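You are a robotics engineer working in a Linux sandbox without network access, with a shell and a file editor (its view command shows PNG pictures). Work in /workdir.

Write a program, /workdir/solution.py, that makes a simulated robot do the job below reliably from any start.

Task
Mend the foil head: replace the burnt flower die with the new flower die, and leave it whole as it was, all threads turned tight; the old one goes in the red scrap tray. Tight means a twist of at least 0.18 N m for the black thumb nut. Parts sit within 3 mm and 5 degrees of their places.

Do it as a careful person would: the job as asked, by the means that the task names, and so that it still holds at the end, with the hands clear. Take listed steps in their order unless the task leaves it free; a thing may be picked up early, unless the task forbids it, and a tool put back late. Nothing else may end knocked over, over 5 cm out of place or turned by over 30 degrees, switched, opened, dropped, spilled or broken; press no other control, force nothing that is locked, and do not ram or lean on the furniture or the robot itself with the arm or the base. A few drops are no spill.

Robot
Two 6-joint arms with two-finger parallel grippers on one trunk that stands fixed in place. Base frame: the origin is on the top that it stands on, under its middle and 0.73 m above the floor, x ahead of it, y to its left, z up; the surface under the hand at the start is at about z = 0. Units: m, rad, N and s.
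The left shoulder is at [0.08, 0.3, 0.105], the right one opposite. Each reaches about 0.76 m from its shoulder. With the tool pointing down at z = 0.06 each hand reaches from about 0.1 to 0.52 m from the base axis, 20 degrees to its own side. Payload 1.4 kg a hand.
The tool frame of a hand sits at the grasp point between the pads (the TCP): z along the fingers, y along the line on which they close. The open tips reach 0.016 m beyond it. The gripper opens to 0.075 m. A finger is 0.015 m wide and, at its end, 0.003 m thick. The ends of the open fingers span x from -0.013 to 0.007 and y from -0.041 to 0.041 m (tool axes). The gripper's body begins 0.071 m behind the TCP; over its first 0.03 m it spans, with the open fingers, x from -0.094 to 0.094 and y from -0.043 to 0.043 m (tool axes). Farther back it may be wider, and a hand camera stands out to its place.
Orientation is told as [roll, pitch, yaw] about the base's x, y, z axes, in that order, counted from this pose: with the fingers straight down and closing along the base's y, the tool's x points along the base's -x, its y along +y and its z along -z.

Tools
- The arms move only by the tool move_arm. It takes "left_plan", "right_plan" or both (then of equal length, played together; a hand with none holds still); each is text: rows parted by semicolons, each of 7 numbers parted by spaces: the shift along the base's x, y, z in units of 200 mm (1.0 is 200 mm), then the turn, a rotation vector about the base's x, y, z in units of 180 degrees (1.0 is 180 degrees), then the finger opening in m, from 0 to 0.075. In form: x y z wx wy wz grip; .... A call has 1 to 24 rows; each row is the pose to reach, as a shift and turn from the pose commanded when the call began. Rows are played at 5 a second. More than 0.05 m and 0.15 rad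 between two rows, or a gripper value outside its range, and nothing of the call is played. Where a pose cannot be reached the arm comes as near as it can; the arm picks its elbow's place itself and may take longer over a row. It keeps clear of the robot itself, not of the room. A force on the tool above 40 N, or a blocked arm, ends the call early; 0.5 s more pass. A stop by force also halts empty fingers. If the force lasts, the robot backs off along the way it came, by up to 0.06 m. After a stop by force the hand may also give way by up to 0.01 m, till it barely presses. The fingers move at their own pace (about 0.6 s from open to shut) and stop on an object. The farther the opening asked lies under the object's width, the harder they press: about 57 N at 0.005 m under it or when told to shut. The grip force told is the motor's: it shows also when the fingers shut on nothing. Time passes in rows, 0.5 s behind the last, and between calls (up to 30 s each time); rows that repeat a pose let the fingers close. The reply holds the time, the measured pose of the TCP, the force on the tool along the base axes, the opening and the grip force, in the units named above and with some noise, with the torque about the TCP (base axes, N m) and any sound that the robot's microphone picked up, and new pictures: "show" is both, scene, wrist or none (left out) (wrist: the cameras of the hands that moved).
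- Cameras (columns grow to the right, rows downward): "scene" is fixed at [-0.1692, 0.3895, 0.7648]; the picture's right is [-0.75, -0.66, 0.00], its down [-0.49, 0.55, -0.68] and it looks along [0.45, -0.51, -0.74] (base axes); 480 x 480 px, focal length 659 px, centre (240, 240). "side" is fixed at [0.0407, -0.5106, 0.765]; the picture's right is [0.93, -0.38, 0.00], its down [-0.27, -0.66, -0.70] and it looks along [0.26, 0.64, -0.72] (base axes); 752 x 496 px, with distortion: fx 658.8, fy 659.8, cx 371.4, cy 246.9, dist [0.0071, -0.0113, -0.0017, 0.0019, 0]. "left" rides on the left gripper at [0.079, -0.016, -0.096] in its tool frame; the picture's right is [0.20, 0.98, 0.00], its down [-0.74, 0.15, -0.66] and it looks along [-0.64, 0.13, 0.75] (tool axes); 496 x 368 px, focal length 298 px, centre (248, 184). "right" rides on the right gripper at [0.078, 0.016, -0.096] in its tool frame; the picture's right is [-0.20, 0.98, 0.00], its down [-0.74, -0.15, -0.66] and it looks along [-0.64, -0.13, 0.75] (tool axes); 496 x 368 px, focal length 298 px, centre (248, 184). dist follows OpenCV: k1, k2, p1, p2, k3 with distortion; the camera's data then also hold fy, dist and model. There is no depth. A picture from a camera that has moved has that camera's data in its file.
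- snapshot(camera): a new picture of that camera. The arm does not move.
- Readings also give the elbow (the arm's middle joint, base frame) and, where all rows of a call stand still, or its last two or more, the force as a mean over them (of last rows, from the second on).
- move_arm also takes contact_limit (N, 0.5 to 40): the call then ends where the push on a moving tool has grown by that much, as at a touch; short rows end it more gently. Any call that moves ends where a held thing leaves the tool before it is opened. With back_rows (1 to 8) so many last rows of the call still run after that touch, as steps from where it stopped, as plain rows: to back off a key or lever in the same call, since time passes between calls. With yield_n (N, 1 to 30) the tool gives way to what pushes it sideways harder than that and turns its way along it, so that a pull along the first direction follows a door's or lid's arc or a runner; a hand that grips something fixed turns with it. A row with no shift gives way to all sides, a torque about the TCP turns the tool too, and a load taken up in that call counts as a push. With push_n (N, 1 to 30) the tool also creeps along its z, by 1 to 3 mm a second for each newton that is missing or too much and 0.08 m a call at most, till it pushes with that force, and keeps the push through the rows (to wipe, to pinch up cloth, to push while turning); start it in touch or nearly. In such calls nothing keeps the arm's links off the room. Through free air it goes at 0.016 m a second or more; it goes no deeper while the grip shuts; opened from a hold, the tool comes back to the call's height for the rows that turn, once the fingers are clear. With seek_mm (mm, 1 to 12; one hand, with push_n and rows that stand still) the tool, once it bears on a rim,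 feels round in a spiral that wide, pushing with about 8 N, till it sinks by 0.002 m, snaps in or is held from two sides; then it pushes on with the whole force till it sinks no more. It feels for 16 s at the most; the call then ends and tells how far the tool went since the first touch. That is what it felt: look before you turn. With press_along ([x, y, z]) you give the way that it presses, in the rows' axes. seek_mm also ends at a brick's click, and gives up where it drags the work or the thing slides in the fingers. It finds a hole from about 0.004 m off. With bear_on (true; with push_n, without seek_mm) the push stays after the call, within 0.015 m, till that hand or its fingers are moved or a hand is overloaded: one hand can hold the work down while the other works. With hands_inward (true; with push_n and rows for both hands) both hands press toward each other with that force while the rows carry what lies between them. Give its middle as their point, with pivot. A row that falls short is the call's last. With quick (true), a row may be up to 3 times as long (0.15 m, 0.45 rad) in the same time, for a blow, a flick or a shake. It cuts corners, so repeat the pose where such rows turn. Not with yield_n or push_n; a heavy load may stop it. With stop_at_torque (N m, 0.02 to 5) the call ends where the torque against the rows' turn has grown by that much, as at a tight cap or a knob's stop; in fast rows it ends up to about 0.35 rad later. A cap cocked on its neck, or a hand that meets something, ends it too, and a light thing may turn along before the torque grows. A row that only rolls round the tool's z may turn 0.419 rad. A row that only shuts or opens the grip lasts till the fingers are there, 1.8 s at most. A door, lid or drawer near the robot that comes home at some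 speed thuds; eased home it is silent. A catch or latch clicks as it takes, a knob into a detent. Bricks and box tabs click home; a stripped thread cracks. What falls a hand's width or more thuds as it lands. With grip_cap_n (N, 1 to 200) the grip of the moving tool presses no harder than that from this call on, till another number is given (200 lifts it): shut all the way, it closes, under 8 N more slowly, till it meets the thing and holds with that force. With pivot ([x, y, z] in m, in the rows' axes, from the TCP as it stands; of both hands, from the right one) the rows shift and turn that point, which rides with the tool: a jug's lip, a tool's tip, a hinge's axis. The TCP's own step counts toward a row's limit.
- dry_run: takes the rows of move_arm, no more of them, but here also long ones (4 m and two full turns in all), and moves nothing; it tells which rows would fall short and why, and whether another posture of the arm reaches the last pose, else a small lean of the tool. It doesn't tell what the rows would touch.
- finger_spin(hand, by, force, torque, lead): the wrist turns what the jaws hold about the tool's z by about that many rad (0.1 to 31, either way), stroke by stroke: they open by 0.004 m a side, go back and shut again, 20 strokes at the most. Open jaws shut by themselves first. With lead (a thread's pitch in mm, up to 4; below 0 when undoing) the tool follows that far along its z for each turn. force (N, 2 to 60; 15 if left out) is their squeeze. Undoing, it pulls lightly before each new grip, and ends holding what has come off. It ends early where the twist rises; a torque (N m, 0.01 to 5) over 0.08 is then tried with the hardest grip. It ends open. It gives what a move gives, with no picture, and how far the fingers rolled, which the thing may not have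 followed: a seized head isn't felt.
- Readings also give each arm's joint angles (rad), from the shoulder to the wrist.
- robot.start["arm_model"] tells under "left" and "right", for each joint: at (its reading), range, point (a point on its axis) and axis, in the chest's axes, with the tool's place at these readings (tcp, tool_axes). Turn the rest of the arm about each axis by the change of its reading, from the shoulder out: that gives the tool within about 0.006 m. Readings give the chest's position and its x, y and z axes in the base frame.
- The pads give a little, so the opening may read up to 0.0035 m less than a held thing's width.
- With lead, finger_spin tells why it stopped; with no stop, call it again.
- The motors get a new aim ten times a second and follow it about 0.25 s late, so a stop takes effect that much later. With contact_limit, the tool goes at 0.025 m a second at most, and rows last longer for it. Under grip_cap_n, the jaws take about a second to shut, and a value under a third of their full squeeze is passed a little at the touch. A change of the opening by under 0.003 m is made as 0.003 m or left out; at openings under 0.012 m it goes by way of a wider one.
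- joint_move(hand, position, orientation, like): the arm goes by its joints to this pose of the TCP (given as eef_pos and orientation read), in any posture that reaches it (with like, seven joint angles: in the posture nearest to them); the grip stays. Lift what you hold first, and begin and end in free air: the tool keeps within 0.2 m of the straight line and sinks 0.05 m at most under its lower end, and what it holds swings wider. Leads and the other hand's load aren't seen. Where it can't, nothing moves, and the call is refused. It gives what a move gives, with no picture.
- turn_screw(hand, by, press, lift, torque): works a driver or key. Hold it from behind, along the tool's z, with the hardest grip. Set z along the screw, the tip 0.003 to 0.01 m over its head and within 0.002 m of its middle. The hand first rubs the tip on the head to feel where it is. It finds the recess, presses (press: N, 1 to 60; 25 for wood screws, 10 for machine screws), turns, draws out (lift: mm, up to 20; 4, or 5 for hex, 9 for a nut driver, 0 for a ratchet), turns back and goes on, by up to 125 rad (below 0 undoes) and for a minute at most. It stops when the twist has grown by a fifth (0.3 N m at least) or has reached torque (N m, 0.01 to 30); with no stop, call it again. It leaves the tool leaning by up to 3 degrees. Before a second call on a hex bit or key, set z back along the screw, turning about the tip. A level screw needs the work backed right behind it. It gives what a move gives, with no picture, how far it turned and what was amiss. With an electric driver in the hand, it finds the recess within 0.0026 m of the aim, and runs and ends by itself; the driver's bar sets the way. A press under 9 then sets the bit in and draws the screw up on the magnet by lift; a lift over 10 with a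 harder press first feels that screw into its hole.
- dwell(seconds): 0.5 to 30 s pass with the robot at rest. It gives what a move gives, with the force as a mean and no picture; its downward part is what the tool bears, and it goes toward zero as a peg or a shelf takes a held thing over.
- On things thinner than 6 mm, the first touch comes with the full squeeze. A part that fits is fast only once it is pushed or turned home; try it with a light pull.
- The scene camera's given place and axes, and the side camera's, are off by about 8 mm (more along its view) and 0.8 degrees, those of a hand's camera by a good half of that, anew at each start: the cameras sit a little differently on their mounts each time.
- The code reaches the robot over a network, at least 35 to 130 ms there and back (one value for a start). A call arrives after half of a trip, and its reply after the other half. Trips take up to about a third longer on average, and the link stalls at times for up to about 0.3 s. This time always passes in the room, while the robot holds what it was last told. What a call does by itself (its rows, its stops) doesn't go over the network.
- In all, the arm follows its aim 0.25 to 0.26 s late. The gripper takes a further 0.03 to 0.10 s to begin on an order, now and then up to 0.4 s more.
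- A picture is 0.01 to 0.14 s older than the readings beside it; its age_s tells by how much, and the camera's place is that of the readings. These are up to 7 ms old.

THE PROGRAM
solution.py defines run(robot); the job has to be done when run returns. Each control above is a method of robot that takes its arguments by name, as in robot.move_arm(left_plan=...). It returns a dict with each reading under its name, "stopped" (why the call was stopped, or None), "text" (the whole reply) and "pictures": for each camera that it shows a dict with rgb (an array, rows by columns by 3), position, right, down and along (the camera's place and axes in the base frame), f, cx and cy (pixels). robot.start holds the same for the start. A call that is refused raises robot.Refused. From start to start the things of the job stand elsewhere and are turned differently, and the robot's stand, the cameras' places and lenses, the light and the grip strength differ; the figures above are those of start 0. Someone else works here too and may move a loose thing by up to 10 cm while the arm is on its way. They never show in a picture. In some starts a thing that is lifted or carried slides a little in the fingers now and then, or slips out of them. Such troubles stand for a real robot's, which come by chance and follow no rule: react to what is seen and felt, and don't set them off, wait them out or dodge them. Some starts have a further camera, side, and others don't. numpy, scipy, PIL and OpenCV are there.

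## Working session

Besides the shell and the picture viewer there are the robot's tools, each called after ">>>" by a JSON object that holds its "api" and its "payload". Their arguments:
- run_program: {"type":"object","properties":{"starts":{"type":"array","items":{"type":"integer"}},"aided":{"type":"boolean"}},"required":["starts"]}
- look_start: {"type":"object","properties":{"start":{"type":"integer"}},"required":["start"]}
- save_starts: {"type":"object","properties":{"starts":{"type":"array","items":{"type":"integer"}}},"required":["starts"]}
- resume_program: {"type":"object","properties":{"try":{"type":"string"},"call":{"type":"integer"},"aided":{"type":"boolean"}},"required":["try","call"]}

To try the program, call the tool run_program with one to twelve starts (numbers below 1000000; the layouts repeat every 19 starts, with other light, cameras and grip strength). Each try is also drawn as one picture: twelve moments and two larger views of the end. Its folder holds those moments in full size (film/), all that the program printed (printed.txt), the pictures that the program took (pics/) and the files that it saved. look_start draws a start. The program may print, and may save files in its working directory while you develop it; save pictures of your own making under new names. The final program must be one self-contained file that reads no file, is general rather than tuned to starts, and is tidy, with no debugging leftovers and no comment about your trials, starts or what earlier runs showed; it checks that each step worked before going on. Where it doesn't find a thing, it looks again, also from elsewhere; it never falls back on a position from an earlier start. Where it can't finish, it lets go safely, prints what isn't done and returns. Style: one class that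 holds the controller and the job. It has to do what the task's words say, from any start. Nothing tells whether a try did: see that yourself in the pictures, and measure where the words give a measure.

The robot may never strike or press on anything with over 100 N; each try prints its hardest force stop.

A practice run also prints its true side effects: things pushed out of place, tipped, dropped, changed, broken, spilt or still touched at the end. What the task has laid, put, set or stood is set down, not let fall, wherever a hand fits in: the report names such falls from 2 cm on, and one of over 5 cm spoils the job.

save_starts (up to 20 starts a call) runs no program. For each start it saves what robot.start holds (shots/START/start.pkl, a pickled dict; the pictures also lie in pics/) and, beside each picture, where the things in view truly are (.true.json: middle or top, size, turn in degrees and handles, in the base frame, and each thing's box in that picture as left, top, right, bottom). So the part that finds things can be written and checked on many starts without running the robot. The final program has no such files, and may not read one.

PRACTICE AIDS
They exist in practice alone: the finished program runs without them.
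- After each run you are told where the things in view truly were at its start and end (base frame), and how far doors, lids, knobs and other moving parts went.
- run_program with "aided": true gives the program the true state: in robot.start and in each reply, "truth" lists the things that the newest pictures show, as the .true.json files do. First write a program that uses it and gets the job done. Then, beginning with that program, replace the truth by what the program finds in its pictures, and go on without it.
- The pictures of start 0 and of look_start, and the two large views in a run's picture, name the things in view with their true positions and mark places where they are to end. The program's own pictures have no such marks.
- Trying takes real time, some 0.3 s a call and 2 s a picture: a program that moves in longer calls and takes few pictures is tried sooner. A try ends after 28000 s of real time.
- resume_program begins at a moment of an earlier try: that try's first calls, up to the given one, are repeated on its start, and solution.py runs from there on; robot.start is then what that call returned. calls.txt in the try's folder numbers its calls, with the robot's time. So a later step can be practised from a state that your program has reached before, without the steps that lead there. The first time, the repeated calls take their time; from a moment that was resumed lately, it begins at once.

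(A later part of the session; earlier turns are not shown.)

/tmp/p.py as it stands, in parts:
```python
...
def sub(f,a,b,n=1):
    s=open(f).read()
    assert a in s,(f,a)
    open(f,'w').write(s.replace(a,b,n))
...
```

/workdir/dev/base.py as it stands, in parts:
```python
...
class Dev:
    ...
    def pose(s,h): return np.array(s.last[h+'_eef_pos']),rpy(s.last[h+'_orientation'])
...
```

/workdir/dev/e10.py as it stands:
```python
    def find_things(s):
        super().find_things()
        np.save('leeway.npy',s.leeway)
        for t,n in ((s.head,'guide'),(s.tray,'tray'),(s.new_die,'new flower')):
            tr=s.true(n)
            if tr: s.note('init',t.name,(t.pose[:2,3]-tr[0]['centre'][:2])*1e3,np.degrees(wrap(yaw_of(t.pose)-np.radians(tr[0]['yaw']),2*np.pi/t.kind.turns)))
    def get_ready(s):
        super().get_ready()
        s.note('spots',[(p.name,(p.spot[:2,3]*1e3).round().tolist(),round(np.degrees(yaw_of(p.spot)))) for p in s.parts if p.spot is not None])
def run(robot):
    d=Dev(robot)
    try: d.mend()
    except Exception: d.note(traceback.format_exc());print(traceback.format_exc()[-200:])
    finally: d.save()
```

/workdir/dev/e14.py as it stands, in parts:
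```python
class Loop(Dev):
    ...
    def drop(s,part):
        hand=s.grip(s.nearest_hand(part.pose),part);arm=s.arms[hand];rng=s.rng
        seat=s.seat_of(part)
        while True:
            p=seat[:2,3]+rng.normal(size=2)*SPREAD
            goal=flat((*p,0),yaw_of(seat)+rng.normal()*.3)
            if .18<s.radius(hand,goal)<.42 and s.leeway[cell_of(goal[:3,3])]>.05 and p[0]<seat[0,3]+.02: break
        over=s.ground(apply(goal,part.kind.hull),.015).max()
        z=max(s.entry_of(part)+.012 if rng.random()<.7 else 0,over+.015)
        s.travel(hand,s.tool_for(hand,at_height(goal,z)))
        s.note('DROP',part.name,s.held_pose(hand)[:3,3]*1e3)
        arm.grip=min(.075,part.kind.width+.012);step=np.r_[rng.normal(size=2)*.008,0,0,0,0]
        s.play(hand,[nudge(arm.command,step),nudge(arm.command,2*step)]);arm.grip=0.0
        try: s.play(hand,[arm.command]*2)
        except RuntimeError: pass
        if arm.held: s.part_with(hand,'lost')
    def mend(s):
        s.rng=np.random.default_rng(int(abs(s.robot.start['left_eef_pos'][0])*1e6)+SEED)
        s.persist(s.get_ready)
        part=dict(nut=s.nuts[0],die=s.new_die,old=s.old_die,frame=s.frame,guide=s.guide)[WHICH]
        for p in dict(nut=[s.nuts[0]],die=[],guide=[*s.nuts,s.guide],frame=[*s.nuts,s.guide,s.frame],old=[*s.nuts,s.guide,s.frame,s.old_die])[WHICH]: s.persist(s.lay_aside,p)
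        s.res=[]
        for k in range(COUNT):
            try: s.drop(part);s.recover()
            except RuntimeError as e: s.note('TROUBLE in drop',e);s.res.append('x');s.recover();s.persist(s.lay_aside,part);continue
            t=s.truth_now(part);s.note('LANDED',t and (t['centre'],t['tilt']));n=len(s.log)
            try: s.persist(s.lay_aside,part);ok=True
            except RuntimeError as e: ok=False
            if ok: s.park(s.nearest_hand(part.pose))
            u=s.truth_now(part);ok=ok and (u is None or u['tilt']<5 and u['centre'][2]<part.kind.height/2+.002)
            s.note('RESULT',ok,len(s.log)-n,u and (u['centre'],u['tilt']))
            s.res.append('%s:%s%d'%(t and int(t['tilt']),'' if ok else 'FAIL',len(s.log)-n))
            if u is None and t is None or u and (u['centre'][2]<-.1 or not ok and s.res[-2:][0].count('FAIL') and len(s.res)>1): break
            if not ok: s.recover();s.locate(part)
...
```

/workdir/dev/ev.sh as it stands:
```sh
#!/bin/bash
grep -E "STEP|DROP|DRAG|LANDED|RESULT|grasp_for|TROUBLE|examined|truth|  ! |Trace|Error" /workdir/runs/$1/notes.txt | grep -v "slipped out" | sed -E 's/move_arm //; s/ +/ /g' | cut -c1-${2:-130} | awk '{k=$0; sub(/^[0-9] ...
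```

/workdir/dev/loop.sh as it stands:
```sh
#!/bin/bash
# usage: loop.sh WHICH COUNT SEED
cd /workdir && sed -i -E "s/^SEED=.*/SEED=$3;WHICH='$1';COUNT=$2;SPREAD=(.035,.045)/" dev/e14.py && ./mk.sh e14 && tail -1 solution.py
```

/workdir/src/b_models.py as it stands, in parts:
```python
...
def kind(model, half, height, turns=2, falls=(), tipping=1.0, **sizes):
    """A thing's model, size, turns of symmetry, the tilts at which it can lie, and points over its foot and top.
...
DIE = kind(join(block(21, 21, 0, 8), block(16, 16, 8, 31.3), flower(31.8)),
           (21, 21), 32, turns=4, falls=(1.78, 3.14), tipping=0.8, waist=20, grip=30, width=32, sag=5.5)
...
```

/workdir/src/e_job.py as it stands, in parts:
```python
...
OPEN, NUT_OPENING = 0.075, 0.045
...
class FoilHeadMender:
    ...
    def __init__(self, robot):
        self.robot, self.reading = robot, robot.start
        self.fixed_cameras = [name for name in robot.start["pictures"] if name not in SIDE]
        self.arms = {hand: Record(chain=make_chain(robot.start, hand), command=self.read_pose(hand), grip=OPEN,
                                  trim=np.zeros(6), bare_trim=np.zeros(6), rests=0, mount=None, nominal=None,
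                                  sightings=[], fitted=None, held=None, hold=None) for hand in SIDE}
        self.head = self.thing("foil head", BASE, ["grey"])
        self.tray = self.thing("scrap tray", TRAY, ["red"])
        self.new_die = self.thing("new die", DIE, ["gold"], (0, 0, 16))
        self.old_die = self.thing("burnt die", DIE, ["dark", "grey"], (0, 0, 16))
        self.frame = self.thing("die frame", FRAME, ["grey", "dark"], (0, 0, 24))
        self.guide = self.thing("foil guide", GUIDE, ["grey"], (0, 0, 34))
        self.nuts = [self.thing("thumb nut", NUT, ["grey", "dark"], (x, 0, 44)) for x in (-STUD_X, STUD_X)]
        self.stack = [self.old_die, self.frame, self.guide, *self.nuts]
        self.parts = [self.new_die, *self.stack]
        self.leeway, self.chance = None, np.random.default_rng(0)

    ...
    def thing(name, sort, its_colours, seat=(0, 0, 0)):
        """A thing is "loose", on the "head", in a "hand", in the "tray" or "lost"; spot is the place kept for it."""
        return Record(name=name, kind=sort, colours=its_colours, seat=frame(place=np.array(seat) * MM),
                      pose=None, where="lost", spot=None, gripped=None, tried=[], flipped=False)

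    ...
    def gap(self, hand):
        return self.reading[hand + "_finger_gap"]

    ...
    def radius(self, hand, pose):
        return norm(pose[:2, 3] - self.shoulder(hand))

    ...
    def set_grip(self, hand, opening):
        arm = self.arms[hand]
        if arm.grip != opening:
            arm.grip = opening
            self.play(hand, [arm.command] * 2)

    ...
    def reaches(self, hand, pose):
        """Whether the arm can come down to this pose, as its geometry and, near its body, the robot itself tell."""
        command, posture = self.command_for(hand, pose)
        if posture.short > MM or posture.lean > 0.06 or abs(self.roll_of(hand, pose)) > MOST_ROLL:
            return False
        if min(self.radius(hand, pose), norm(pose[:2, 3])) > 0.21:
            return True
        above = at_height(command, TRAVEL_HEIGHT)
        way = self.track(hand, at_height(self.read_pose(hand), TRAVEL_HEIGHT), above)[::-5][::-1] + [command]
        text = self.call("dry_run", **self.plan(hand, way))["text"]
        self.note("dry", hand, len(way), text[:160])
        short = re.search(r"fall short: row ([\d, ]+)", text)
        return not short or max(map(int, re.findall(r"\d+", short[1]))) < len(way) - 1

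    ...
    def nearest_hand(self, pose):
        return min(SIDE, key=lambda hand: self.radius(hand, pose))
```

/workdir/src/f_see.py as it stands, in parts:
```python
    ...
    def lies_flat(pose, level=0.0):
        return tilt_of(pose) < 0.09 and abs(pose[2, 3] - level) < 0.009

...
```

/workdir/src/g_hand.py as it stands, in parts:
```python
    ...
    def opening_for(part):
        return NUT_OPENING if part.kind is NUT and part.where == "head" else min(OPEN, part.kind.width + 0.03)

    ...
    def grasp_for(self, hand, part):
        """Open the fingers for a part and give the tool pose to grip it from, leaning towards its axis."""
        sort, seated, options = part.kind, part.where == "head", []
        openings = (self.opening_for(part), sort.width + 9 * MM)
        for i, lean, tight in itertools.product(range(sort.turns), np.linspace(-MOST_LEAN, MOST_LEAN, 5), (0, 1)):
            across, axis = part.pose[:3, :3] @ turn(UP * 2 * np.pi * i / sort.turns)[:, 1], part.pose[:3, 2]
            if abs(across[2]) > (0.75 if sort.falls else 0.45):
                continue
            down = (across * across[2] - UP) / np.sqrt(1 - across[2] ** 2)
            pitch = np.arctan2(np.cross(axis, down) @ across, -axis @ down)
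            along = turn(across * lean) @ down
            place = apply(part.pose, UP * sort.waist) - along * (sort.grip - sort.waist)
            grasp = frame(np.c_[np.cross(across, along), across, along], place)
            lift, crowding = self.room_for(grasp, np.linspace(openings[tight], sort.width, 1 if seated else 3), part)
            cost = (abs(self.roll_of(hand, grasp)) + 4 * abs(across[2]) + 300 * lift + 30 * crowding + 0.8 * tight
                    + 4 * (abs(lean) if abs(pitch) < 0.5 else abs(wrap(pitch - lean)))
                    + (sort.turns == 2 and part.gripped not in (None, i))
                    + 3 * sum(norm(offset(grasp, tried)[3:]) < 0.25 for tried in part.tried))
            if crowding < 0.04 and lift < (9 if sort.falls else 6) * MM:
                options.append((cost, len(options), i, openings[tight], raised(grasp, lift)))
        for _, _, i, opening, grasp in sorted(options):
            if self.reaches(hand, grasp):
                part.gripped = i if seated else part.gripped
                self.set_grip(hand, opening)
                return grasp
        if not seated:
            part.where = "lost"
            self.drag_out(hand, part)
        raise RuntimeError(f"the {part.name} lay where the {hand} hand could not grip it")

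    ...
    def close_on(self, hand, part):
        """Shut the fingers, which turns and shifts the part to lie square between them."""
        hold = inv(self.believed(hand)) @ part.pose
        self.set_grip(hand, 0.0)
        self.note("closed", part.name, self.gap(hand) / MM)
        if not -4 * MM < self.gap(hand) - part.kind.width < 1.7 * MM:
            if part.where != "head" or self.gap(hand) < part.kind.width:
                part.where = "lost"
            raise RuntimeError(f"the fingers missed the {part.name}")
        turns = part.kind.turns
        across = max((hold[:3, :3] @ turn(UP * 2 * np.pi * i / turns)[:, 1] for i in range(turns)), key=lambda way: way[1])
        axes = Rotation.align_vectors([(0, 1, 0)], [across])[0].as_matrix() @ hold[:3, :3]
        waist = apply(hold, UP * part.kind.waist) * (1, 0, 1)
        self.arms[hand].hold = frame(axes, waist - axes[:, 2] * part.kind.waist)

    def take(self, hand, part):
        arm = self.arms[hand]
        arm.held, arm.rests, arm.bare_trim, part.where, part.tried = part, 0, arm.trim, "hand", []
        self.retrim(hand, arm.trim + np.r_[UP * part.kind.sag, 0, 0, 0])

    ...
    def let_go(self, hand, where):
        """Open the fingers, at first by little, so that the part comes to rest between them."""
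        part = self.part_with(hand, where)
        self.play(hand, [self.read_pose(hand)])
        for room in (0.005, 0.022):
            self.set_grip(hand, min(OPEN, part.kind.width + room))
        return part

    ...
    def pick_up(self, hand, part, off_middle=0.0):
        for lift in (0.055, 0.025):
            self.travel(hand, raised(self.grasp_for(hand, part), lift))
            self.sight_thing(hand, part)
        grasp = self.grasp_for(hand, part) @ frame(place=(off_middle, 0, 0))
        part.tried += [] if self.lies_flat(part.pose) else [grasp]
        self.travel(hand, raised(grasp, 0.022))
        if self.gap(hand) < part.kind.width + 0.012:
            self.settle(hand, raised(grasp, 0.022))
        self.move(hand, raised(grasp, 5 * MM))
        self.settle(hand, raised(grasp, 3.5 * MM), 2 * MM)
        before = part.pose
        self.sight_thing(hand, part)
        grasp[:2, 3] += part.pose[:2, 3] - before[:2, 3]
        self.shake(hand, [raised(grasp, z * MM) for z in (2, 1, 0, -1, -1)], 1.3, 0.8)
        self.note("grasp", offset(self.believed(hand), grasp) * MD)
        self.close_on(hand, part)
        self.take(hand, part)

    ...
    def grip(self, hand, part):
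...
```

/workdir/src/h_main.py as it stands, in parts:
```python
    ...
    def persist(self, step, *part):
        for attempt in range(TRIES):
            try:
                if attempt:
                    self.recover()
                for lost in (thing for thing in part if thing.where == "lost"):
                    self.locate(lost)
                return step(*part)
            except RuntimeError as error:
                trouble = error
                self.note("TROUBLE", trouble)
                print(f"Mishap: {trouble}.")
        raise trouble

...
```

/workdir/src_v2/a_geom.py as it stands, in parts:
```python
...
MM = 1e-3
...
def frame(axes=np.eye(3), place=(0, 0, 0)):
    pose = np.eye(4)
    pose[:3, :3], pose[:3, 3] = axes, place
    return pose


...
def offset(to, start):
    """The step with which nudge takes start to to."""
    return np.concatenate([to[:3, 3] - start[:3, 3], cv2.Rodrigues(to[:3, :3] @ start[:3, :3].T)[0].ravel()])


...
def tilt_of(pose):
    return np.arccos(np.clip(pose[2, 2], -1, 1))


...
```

```bash
cd /workdir && for s in 70 69 72; do echo == $s; bash dev/ev.sh 034_start$s 170 | head -30; done; grep -h closed runs/034_start7[12]/notes.txt | awk '{printf "%s ",$NF}'
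```

```text
== 70
47 DROP new die [280.8 134.5 79.8]
52 LANDED ([0.2, 0.135, 0.016], 180)
58 examined new die 2334 10 0.301 1 [195.2 129.0 30.7] 179
64 examined new die 99 6 0.789 3 [195.9 128.8 33.0] 179
64 truth [([0.2, 0.135, 0.016], -61.0, 180)]
65 grasp_for left part tilt 179 lean 37.8 left 141 roll -0.127 r 0.212
66 ! left None ["left hand out of reach, approached as far as the arm can: row 15 (row 15: the arm would meet the robot's body; short by 0.004 m and 0.122 rad)"]
67 grasp_for left part tilt 179 lean 37.8 left 141 roll -0.126 r 0.212
68 ! left None ["left hand out of reach, approached as far as the arm can: row 1 (row 1: the arm would meet the robot's body; short by 0.003 m and 0.087 rad)"]
68 TROUBLE the left hand did not get to where it was sent
71 grasp_for left part tilt 179 lean 37.8 left 141 roll -0.126 r 0.212
72 ! left None ["left hand out of reach, approached as far as the arm can: row 2 (row 2: the arm would meet the robot's body; short by 0.008 m and 0.0 rad)"]
73 grasp_for left part tilt 179 lean 37.8 left 141 roll -0.124 r 0.212
74 ! left None ["left hand out of reach, approached as far as the arm can: row 2 (row 2: the arm would meet the robot's body; short by 0.014 m and 0.052 rad)"]
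74 TROUBLE the left hand did not get to where it was sent
77 grasp_for left part tilt 179 lean 37.8 left 141 roll -0.124 r 0.212
78 ! left None ["left hand out of reach, approached as far as the arm can: row 1 (row 1: the arm would meet the robot's body; short by 0.005 m and 0.052 rad)"]
78 TROUBLE the left hand did not get to where it was sent
80 grasp_for left part tilt 179 lean 37.8 left 141 roll -0.124 r 0.212
81 ! left None ["left hand out of reach, approached as far as the arm can: row 1 (row 1: the arm would meet the robot's body; short by 0.004 m and 0.07 rad)"]
81 TROUBLE the left hand did not get to where it was sent
83 grasp_for left part tilt 179 lean 37.8 left 141 roll -0.124 r 0.212
84 ! left None ["left hand out of reach, approached as far as the arm can: row 1 (row 1: the arm would meet the robot's body; short by 0.003 m and 0.052 rad)"]
84 TROUBLE the left hand did not get to where it was sent
86 grasp_for left part tilt 179 lean 37.8 left 141 roll -0.124 r 0.212
87 ! left None ["left hand out of reach, approached as far as the arm can: row 1 (row 1: the arm would meet the robot's body; short by 0.003 m and 0.052 rad)"]
87 TROUBLE the left hand did not get to where it was sent
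89 grasp_for left part tilt 179 lean 37.8 left 141 roll -0.124 r 0.212
90 ! left None ["left hand out of reach, approached as far as the arm can: row 1 (row 1: the arm would meet the robot's body; short by 0.003 m and 0.052 rad)"]
90 TROUBLE the left hand did not get to where it was sent
== 69
46 DROP new die [258.1 14.8 77.2]
51 LANDED ([0.268, 0.09, 0.019], 102)
59 examined new die 2400 9 0.618 2 [269.6 109.3 20.4] 103
59 truth [([0.268, 0.09, 0.019], 73.0, 102)]
62 grasp_for left part tilt 103 lean 19 left 84.4 roll -1.05 r 0.294
64 grasp_for left part tilt 103 lean 18.9 left 84.1 roll -1.06 r 0.294
66 grasp_for left part tilt 103 lean 18.9 left 84 roll -1.05 r 0.295
72 TROUBLE the fingers missed the new die
81 examined new die 99 9 0.989 3 [270.0 109.7 21.7] 103
81 truth [([0.268, 0.09, 0.019], 73.0, 102)]
82 grasp_for left part tilt 103 lean 0.439 left 103 roll -1.06 r 0.292
84 grasp_for left part tilt 103 lean 0.102 left 103 roll -1.06 r 0.293
86 grasp_for left part tilt 103 lean 0.0131 left 103 roll -1.07 r 0.293
92 TROUBLE the fingers missed the new die
101 examined new die 96 6 0.969 3 [270.4 109.6 21.3] 103
101 truth [([0.268, 0.09, 0.019], 73.0, 102)]
102 grasp_for left part tilt 103 lean 18.9 left 122 roll -1.08 r 0.291
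104 grasp_for left part tilt 102 lean 18.9 left 121 roll -1.08 r 0.291
113 TROUBLE the fingers missed the new die
122 examined new die 91 7 0.982 3 [271.0 109.5 21.8] 103
122 truth [([0.269, 0.09, 0.019], 73.0, 102)]
123 grasp_for left part tilt 103 lean 18.9 left 84.4 roll -1.06 r 0.295
125 grasp_for left part tilt 103 lean 18.9 left 84 roll -1.08 r 0.294
127 grasp_for left part tilt 103 lean 18.9 left 83.8 roll -1.07 r 0.294
133 TROUBLE the fingers missed the new die
142 examined new die 96 7 0.97 3 [271.1 109.8 21.9] 103
142 truth [([0.269, 0.09, 0.019], 73.0, 102)]
143 grasp_for left part tilt 103 lean 37.8 left 141 roll -1.1 r 0.29
145 grasp_for left part tilt 113 lean 37.8 left 151 roll -1.15 r 0.289
147 grasp_for left part tilt 101 lean 37.8 left 138 roll -1.08 r 0.29
== 72
47 DROP new die [294.1 0.1 79.8]
52 LANDED ([0.199, 0.002, 0.016], 180)
91 examined new die 75 10 0.631 3 [197.0 4.9 29.2] 178
91 truth [([0.199, 0.002, 0.016], 3.0, 180)]
94 grasp_for left part tilt 178 lean 18.9 left 159 roll -0.381 r 0.322
98 grasp_for left part tilt 179 lean 18.9 left 162 roll -0.38 r 0.322
101 grasp_for left part tilt 179 lean 18.9 left 160 roll -0.379 r 0.321
107 TROUBLE the fingers missed the new die
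116 examined new die 75 8 0.601 3 [196.1 5.5 30.1] 179
116 truth [([0.199, 0.002, 0.016], 2.0, 180)]
120 grasp_for left part tilt 179 lean 0.707 left 179 roll -0.385 r 0.324
125 grasp_for left part tilt 179 lean 0.328 left 179 roll -0.376 r 0.323
130 grasp_for left part tilt 180 lean 0.122 left 180 roll -0.38 r 0.323
136 TROUBLE the fingers missed the new die
145 examined new die 56 11 0.603 3 [196.2 5.2 29.5] 179
145 truth [([0.199, 0.002, 0.016], 2.0, 180)]
149 grasp_for left part tilt 179 lean 18.9 left 160 roll -1.95 r 0.323
152 grasp_for left part tilt 173 lean 19 left 155 roll -1.94 r 0.322
157 grasp_for left part tilt 176 lean 18.9 left 157 roll 1.19 r 0.323
164 TROUBLE the fingers missed the new die
173 examined new die 46 9 0.597 3 [196.3 5.9 29.5] 179
173 truth [([0.199, 0.002, 0.016], 2.0, 180)]
177 grasp_for left part tilt 179 lean 18.9 left 160 roll -1.95 r 0.323
181 grasp_for left part tilt 174 lean 18.9 left 155 roll -1.94 r 0.322
186 grasp_for left part tilt 173 lean 0.56 left 173 roll 1.18 r 0.323
193 TROUBLE the fingers missed the new die
202 examined new die 48 6 0.605 3 [196.2 5.9 29.8] 179
202 truth [([0.199, 0.002, 0.016], 2.0, 180)]
206 grasp_for left part tilt 179 lean 18.9 left 160 roll -0.402 r 0.321
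211 grasp_for left part tilt 179 lean 18.9 left 161 roll 1.17 r 0.325
31.7 31.7 31.7 31.7 31.7 41.4 41 40.7 40.7 40.7 41.2 40.7 41 40.9 41.4 40.9 40.7 41.2 40.9 41.4 31.9 41.5 40.9 41.2 40.9 41.5 41.5 40.9 40.9 41.5 40.9 40.9 40.6 40.9 
```

```bash
cd /workdir && grep -n -B7 -A6 "force" runs/034_start69/notes.txt | cut -c1-210 | head -40; tail -30 runs/034_start69/notes.txt | head -14 | cut -c1-170
```

```text
246-229 travel left [268.0 98.3 50.7] top 53.8 miss [-0.2 -0.5 -0.3 -0.3 -0.4 -0.3]
247-231 settle left [0.7 -0.4 0.8 -0.0 -0.1 0.2]
248-232 head left 0.756 101 [0.2 1.4 -1.0 -0.7 -0.3 0.3]
249-232 part new die 0.899 0.899 148 [-0.5 -0.3 -0.1 0.3 0.4 -0.5]
250-233 grasp [-0.4 0.1 1.2 0.2 0.2 0.0]
251-234 closed new die 31.7
252-236 hold new die 0.945 94 [-0.3 0.1 -0.2 0.1 -0.2 -0.2] [19.2 0.1 6.9]
253:237   ! move_arm left stopped in row 24 (left hand): the force on the tool passed its limit at 48 N (the readings are from after the stop); the commanded pose is now the measured one []
254-237 travel left [268.4 -53.8 97.3] top 187 miss [1.3 -70.7 18.1 -28.8 -17.2 -3.8]
255-237 TROUBLE in drop the left hand did not get to where it was sent
256-239 travel left [260.0 80.0 43.9] top 115 miss [3.0 2.0 -5.7 -1.1 -0.5 2.3]
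257-240 hold new die 0.878 90 [1.0 -0.0 -2.9 -0.2 5.0 0.1] [20.2 0.1 3.9]
258-241 travel left [260.0 80.0 42.9] top 49.7 miss [3.1 1.2 -2.6 -1.8 -0.4 2.5]
259-243 down [-2.5 -1.6 0.1 1.0 -0.3 -2.0]
  File "solution.py", line 860, in travel
    raise RuntimeError(f"the {hand} hand did not get to where it was sent")
RuntimeError: the left hand did not get to where it was sent

During handling of the above exception, another exception occurred:

Traceback (most recent call last):
  File "solution.py", line 1882, in run
    with contextlib.redirect_stdout(io.StringIO()): d.mend()
                                                    ~~~~~~^^
  File "solution.py", line 1868, in mend
    except RuntimeError as e: s.note('TROUBLE in drop',e);s.res.append('x');s.recover();s.persist(s.lay_aside,part);continue
                                                                                        ~~~~~~~~~^^^^^^^^^^^^^^^^^^
  File "solution.py", line 1738, in persist
```

```bash
cd /workdir && python3 - <<'E'
exec(open('/workdir/dev/p.py').read())
g='src/g_hand.py'
sub(g,'''        openings = (self.opening_for(part), sort.width + 9 * MM)
''','''        openings = (self.opening_for(part), 2 * sort.half[1] + 0.01)
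        failed = [grasp for mishaps, grasp in part.tried.items() if mishaps < self.mishaps]
''')
sub(g,'''+ 3 * sum(norm(offset(grasp, tried)[3:]) < 0.25 for tried in part.tried))''','''+ 3 * sum(norm(offset(grasp, other)[3:]) < 0.25 for other in failed))''')
sub(g,'''                part.gripped = i if seated else part.gripped
''','''                if seated:
                    part.gripped = i
                elif not self.lies_flat(part.pose):
                    part.tried[self.mishaps] = grasp
''')
sub(g,'''        part.tried += [] if self.lies_flat(part.pose) else [grasp]
''','')
sub(g,'''part, 0, arm.trim, "hand", []''','''part, 0, arm.trim, "hand", {}''')
sub(g,'''        if not -4 * MM < self.gap(hand) - part.kind.width < 1.7 * MM:
''','''        widths = [part.kind.width] + [2 * DIE.half[1]] * (part.kind is DIE and tilt_of(hold) < 2.7 or tilt_of(part.pose) > 0.4)
        if not any(-4 * MM < self.gap(hand) - width < 1.7 * MM for width in widths):
''')
sub(g,'''        widths = [part.kind.width] + [2 * DIE.half[1]] * (part.kind is DIE and tilt_of(hold) < 2.7 or tilt_of(part.pose) > 0.4)
''','''        by_flange = part.kind is DIE and tilt_of(part.pose) > 0.3
        widths = (part.kind.width, 2 * DIE.half[1]) if by_flange else (part.kind.width,)
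''')
sub(g,'''        for room in (0.005, 0.022):
            self.set_grip(hand, min(OPEN, part.kind.width + room))
''','''        for opening in self.gap(hand) + np.array([0.006, 0.022]):
            self.set_grip(hand, min(OPEN, opening))
''')
sub(g,"if self.gap(hand) < part.kind.width + 0.012:","if self.gap(hand) < 2 * part.kind.half[1] + 0.013:")
e='src/e_job.py'
sub(e,'tried=[]','tried={}')
sub(e,'self.leeway, self.chance = None, np.random.default_rng(0)','self.leeway, self.mishaps, self.chance = None, 0, np.random.default_rng(0)')
sub(e,'''        if min(self.radius(hand, pose), norm(pose[:2, 3])) > 0.21:
''','''        wrist = pose @ frame(place=(0, 0, -0.2))
        if min(self.radius(hand, pose), self.radius(hand, wrist), norm(pose[:2, 3]), norm(wrist[:2, 3])) > 0.21:
''')
sub('src/h_main.py','''                trouble = error
''','''                trouble, self.mishaps = error, self.mishaps + 1
''')
sub('dev/e14.py',"        hand=s.grip(s.nearest_hand(part.pose),part);arm","        s.persist(s.lay_aside,part);hand=s.grip(s.nearest_hand(part.pose),part);arm")
sub('dev/e14.py',"u['tilt']<5 and","(u['tilt']<5 or u['tilt']>175 and part.kind.turns==2 and (part.flipped or part is s.frame)) and")
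E
sed -n '/def reaches/,/def rest_pose/p' src/e_job.py; dev/loop.sh die 6 4
```

```text
    def reaches(self, hand, pose):
        """Whether the arm can come down to this pose, as its geometry and, near its body, the robot itself tell."""
        command, posture = self.command_for(hand, pose)
        if posture.short > MM or posture.lean > 0.06 or abs(self.roll_of(hand, pose)) > MOST_ROLL:
            return False
        wrist = pose @ frame(place=(0, 0, -0.2))
        if min(self.radius(hand, pose), self.radius(hand, wrist), norm(pose[:2, 3]), norm(wrist[:2, 3])) > 0.21:
            return True
        above = at_height(command, TRAVEL_HEIGHT)
        way = self.track(hand, at_height(self.read_pose(hand), TRAVEL_HEIGHT), above)[::-5][::-1] + [command]
        text = self.call("dry_run", **self.plan(hand, way))["text"]
        self.note("dry", hand, len(way), text[:160])
        short = re.search(r"fall short: row ([\d, ]+)", text)
        return not short or max(map(int, re.findall(r"\d+", short[1]))) < len(way) - 1

    @staticmethod
    def rest_pose(hand, yaw=0.0):
SEED=4;WHICH='die';COUNT=6;SPREAD=(.035,.045)
```

>>> {"api": "run_program", "payload": {"starts": [69,70,71,72], "aided": true}}

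```text
start 69: the program ran to its end; ended at 953 s after 465 calls; force stops 0; side effects: none; picture: runs/035_start69/film.png
truly, at the start (base frame, m): new flower die middle [0.402, 0.008, 0.016], turned -39.0 degrees; black die frame middle [0.26, -0.08, 0.029], turned -90.0 degrees; silver foil guide middle [0.26, -0.08, 0.04], turned -90.0 degrees; black thumb nut middle [0.26, -0.016, 0.055], turned -90.0 degrees; black thumb nut middle [0.26, -0.144, 0.055], turned -90.0 degrees; burnt flower die middle [0.26, -0.08, 0.032], turned -90.0 degrees; scrap top [0.148, 0.152, 0.004], turned -125.0 degrees; foil head leaflet middle [0.561, -0.05, 0.133], turned -89.0 degrees; red scrap tray middle [0.148, 0.152, 0.015], turned -125.0 degrees; white mouth seal middle [0.3, -0.645, 0.006], turned 90.0 degrees; orange shoulder ring middle [0.205, -0.665, 0.007], turned 90.0 degrees
truly, at the end (base frame, m): new flower die middle [0.187, -0.054, 0.016], turned 21.0 degrees; black die frame middle [0.26, -0.08, 0.029], turned -90.0 degrees; silver foil guide middle [0.26, -0.08, 0.04], turned -90.0 degrees; black thumb nut middle [0.26, -0.016, 0.055], turned -90.0 degrees; black thumb nut middle [0.26, -0.144, 0.055], turned -90.0 degrees; burnt flower die middle [0.26, -0.08, 0.032], turned -90.0 degrees; scrap top [0.148, 0.152, 0.004], turned -125.0 degrees; red scrap tray middle [0.148, 0.152, 0.015], turned -125.0 degrees; white mouth seal middle [0.3, -0.645, 0.006], turned 90.0 degrees; orange shoulder ring middle [0.205, -0.665, 0.007], turned 90.0 degrees; foil head leaflet middle [0.562, -0.05, 0.133], turned -89.0 degrees; silvered glass liner middle [0.315, -0.74, 0.078], turned 90.0 degrees
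102:48 180:101 180:79 36:37 6:34 0:9

start 70: the program ran to its end; ended at 2394 s after 1313 calls; force stops 0; side effects: none; picture: runs/035_start70/film.png
truly, at the start (base frame, m): new flower die middle [0.163, 0.147, 0.016], turned -36.0 degrees; black die frame middle [0.31, 0.07, 0.029], turned -90.0 degrees; silver foil guide middle [0.31, 0.07, 0.04], turned -90.0 degrees; black thumb nut middle [0.31, 0.134, 0.055], turned -90.0 degrees; black thumb nut middle [0.31, 0.006, 0.055], turned -90.0 degrees; burnt flower die middle [0.31, 0.07, 0.032], turned -90.0 degrees; scrap top [0.241, 0.268, 0.004], turned -65.0 degrees; red scrap tray middle [0.241, 0.268, 0.015], turned -65.0 degrees; white mouth seal middle [0.35, -0.495, 0.006], turned 90.0 degrees; foil head leaflet middle [0.485, 0.066, 0.133], turned -90.0 degrees; orange shoulder ring middle [0.255, -0.515, 0.007], turned 90.0 degrees
truly, at the end (base frame, m): new flower die middle [0.22, 0.158, 0.019], turned 68.0 degrees; black die frame middle [0.31, 0.07, 0.029], turned -90.0 degrees; silver foil guide middle [0.31, 0.07, 0.04], turned -90.0 degrees; black thumb nut middle [0.31, 0.134, 0.055], turned -90.0 degrees; black thumb nut middle [0.31, 0.006, 0.055], turned -90.0 degrees; burnt flower die middle [0.31, 0.07, 0.032], turned -90.0 degrees; red scrap tray middle [0.241, 0.269, 0.015], turned -65.0 degrees; orange shoulder ring middle [0.255, -0.515, 0.007], turned 90.0 degrees; white mouth seal middle [0.35, -0.495, 0.006], turned 90.0 degrees; foil head leaflet middle [0.485, 0.066, 0.133], turned -90.0 degrees; silvered glass liner middle [0.365, -0.59, 0.078], turned 90.0 degrees
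d, part)
    ~~~~~~~~~~~~~~~~^^^^^^^^^^^^
  File "solution.py", line 1054, in sight_thing
    raise RuntimeError(f"the {thing.name} is not where it was")
RuntimeError: the new die is not where it was

102:80 102:73 x 180:FAIL372 x

start 71: the program ran to its end; ended at 1332 s after 516 calls; force stops 0; side effects: none; picture: runs/035_start71/film.png
truly, at the start (base frame, m): new flower die middle [0.25, -0.29, 0.016], turned -31.0 degrees; black die frame middle [0.26, -0.13, 0.029], turned -90.0 degrees; silver foil guide middle [0.26, -0.13, 0.04], turned -90.0 degrees; black thumb nut middle [0.26, -0.066, 0.055], turned -90.0 degrees; black thumb nut middle [0.26, -0.194, 0.055], turned -90.0 degrees; burnt flower die middle [0.26, -0.13, 0.032], turned -90.0 degrees; scrap top [0.315, 0.071, 0.004], turned -56.0 degrees; red scrap tray middle [0.315, 0.071, 0.015], turned -56.0 degrees; foil head leaflet middle [0.564, -0.03, 0.133], turned -91.0 degrees; white mouth seal middle [0.3, -0.695, 0.006], turned 90.0 degrees
truly, at the end (base frame, m): new flower die middle [0.274, -0.124, 0.064], turned 1.0 degrees; black die frame middle [0.26, -0.13, 0.029], turned -90.0 degrees; silver foil guide middle [0.26, -0.13, 0.04], turned -90.0 degrees; black thumb nut middle [0.26, -0.066, 0.055], turned -90.0 degrees; black thumb nut middle [0.26, -0.194, 0.055], turned -90.0 degrees; burnt flower die middle [0.26, -0.13, 0.032], turned -90.0 degrees; scrap top [0.315, 0.071, 0.004], turned -56.0 degrees; red scrap tray middle [0.315, 0.071, 0.015], turned -56.0 degrees; foil head leaflet middle [0.564, -0.03, 0.133], turned -91.0 degrees

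                           ~~~~~~~~^^^^^^
  File "solution.py", line 1176, in locate
    raise RuntimeError(f"the {thing.name} is nowhere to be seen")
RuntimeError: the new die is nowhere to be seen

92:38 0:FAIL350

start 72: the program ran to its end; ended at 965 s after 435 calls; force stops 0; side effects: none; picture: runs/035_start72/film.png
truly, at the start (base frame, m): new flower die middle [0.136, -0.128, 0.016], turned 165.0 degrees; black die frame middle [0.31, 0.02, 0.029], turned -90.0 degrees; silver foil guide middle [0.31, 0.02, 0.04], turned -90.0 degrees; black thumb nut middle [0.31, 0.084, 0.055], turned -90.0 degrees; black thumb nut middle [0.31, -0.044, 0.055], turned -90.0 degrees; burnt flower die middle [0.31, 0.02, 0.032], turned -90.0 degrees; scrap top [0.176, 0.199, 0.004], turned -99.0 degrees; red scrap tray middle [0.176, 0.199, 0.015], turned -99.0 degrees; white mouth seal middle [0.35, -0.545, 0.006], turned 90.0 degrees; foil head leaflet middle [0.5, -0.001, 0.133], turned -90.0 degrees; orange shoulder ring middle [0.255, -0.565, 0.007], turned 90.0 degrees; silvered glass liner middle [0.365, -0.64, 0.078], turned 90.0 degrees; black liner cushion middle [0.255, -0.655, 0.01], turned 90.0 degrees
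truly, at the end (base frame, m): new flower die middle [0.249, -0.047, 0.016], turned -7.0 degrees; black die frame middle [0.31, 0.02, 0.029], turned -90.0 degrees; silver foil guide middle [0.31, 0.02, 0.04], turned -90.0 degrees; black thumb nut middle [0.31, 0.084, 0.055], turned -90.0 degrees; black thumb nut middle [0.31, -0.044, 0.055], turned -14.0 degrees; burnt flower die middle [0.31, 0.02, 0.032], turned -90.0 degrees; scrap top [0.176, 0.199, 0.004], turned -99.0 degrees; red scrap tray middle [0.176, 0.199, 0.015], turned -99.0 degrees; white mouth seal middle [0.35, -0.545, 0.006], turned 90.0 degrees; orange shoulder ring middle [0.255, -0.565, 0.007], turned 90.0 degrees; silvered glass liner middle [0.365, -0.64, 0.078], turned 90.0 degrees; black liner cushion middle [0.255, -0.655, 0.01], turned 90.0 degrees; foil head leaflet middle [0.504, -0.001, 0.133], turned -90.0 degrees
102:50 102:73 5:74 0:33 102:45 0:9
```

```bash
cd /workdir; bash dev/ev.sh 035_start70 130 | grep -v -E "truth" | sed -n '/LANDED.*180/,$p' | head -48; echo; bash dev/ev.sh 035_start71 130 | grep -v -E "truth" | sed -n '/LANDED.*, 0)/,$p' | head -10; cd dev; ls ../runs/035_start71/case* | head -5
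```

```text
268 LANDED ([0.192, 0.078, 0.016], 180)
274 examined new die 2414 8 0.227 1 [189.4 76.8 31.1] 180
280 examined new die 36 6 0.675 3 [190.9 75.4 31.7] 179
284 grasp_for left part tilt 179 lean 18.9 left 160 roll -0.502 r 0.257
289 grasp_for left part tilt 179 lean 18.9 left 160 roll -0.49 r 0.264
294 grasp_for left part tilt 178 lean 18.9 left 159 roll -0.509 r 0.256
317 examined new die 264 11 0.981 3 [209.8 132.9 21.8] 106
319 grasp_for left part tilt 106 lean 18.9 left 86.8 roll -1.12 r 0.213
322 grasp_for left part tilt 102 lean 18.9 left 83.4 roll -1.14 r 0.212
325 grasp_for left part tilt 103 lean 18.9 left 83.9 roll -1.15 r 0.212
348 examined new die 257 8 0.906 3 [211.2 143.8 23.0] 104
350 grasp_for left part tilt 104 lean 37.8 left 66.4 roll -1.21 r 0.207
352 TROUBLE the new die is not where it was
360 examined new die 277 10 0.972 3 [210.6 143.8 22.7] 105
362 grasp_for left part tilt 105 lean 19 left 86 roll -1.21 r 0.208
365 grasp_for left part tilt 102 lean 18.9 left 83.4 roll -1.22 r 0.207
368 grasp_for left part tilt 103 lean 18.9 left 83.6 roll -1.23 r 0.207
391 examined new die 230 9 0.972 3 [210.0 143.9 23.4] 105
393 grasp_for left part tilt 105 lean 37.8 left 66.9 roll -1.23 r 0.206
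396 grasp_for left part tilt 103 lean 37.8 left 64.7 roll -1.24 r 0.205
398 TROUBLE the new die is not where it was
406 examined new die 257 7 0.955 3 [210.2 143.7 22.7] 105
408 grasp_for left part tilt 105 lean 18.9 left 86.2 roll -1.22 r 0.208
411 grasp_for left part tilt 102 lean 18.9 left 83.2 roll -1.23 r 0.208
414 grasp_for left part tilt 102 lean 18.9 left 83.6 roll -1.23 r 0.207
437 examined new die 222 9 0.903 3 [210.4 141.6 23.2] 105
439 grasp_for left part tilt 105 lean 18.9 left 85.7 roll -1.2 r 0.209
442 grasp_for left part tilt 102 lean 37.8 left 64.5 roll -1.24 r 0.208
445 grasp_for left part tilt 103 lean 37.8 left 65.2 roll -1.25 r 0.206
449 TROUBLE the new die is not where it was
457 examined new die 250 8 0.96 3 [209.9 141.6 22.6] 105
459 grasp_for left part tilt 105 lean 18.9 left 86.2 roll -1.21 r 0.209
462 grasp_for left part tilt 102 lean 18.9 left 83.3 roll -1.22 r 0.209
465 grasp_for left part tilt 103 lean 18.9 left 83.8 roll -1.23 r 0.208
488 examined new die 244 10 0.873 3 [211.8 140.3 22.4] 105
490 grasp_for left part tilt 105 lean 37.8 left 66.8 roll -1.21 r 0.21
493 grasp_for left part tilt 103 lean 37.8 left 64.8 roll -1.24 r 0.208
496 grasp_for left part tilt 103 lean 37.8 left 65.3 roll -1.24 r 0.208
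500 TROUBLE the new die is not where it was
508 examined new die 305 6 0.86 3 [211.9 140.2 22.2] 105
510 grasp_for left part tilt 105 lean 18.9 left 86.1 roll -1.19 r 0.211
513 grasp_for left part tilt 102 lean 18.9 left 83.2 roll -1.22 r 0.21
516 grasp_for left part tilt 103 lean 18.9 left 84 roll -1.23 r 0.21
539 examined new die 213 7 0.935 3 [211.5 141.8 23.2] 105
541 grasp_for left part tilt 105 lean 37.9 left 67.2 roll -1.22 r 0.209
544 grasp_for left part tilt 103 lean 37.8 left 65 roll -1.23 r 0.208
546 TROUBLE the new die is not where it was
554 examined new die 262 11 0.964 3 [211.7 141.4 21.6] 105

112 LANDED ([0.274, -0.124, 0.064], 0)
118 examined new die 2439 8 0.0306 1 [316.2 -108.2 25.8] 175
148 examined new die 2307 8 0.197 3 [277.1 -118.3 71.3] 167
160 examined new die 2385 6 0.0503 1 [285.8 -120.8 30.5] 106
166 TROUBLE the new die is nowhere to be seen
202 examined new die 2184 7 0.000282 1 [282.3 -119.7 28.8] 87.6
214 examined new die 2398 7 0.0577 1 [287.5 -119.5 27.3] 105
220 TROUBLE the new die is nowhere to be seen
268 examined new die 2382 10 0.0436 0 [308.3 -121.8 25.2] 178
274 TROUBLE the new die is nowhere to be seen
../runs/035_start71/case060.pkl
../runs/035_start71/case089.pkl
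../runs/035_start71/case118.pkl
../runs/035_start71/case148.pkl
../runs/035_start71/case154.pkl
```

```bash
cd /workdir; wc -l src/*.py; cat mk.sh; cat dev/final.py; ls dev; ls | head -50
```

```text
  169 src/a_geom.py
  113 src/b_models.py
  273 src/c_vision.py
   58 src/d_kin.py
  279 src/e_job.py
  294 src/f_see.py
  474 src/g_hand.py
  111 src/h_main.py
 1771 total
#!/bin/bash
cd /workdir && cat src/[a-h]_*.py dev/hooks.py dev/e10.py $( [ -n "$1" ] && echo dev/$1.py ) > solution.py && python3 -c "import ast;ast.parse(open('solution.py').read())"; python3 -m pyflakes solution.py 2>/dev/null | head
import glob,re,ast
text=''.join(open(f).read().rstrip('\n')+'\n'+('\n' if f.split('/')[-1][0] in 'efg' else '\n\n') for f in sorted(glob.glob('/workdir/src/[a-h]_*.py')))
lines=[l for l in text.split('\n') if not re.match(r'\s*self\.(note|show|tell|state)\(',l)]
text='\n'.join(lines)
text=re.sub(r'\n{4,}','\n\n\n',text).rstrip('\n')+'\n\n\ndef run(robot):\n    FoilHeadMender(robot).mend()\n'
ast.parse(text)
open('/workdir/solution.py','w').write(text)
print(len(text.split('\n')),'lines; longest',max(map(len,text.split('\n'))))
again.py
base.py
case.py
case2.py
col.py
col2.py
ctl.py
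det.py
diecol.py
e1.py
e10.py
e11.py
e12.py
e13.py
e14.py
e15.py
e16.py
e16base.py
e2.py
e3.py
e4.py
e5.py
e6.py
e7.py
e8.py
e9.py
ev.sh
final.py
final_v1.py
finger.pkl
fitfinger.py
headfits.pkl
headfits.py
hooks.py
kin.py
lee.py
lib.py
loop.sh
mm.py
mont.py
nutfit.py
ov.py
p.py
plot.py
replay.py
shapes.py
vis.py
zoom.py
dev
mk.sh
pics
runs
shots
solution.py
src
src_v1
src_v2
start0
```

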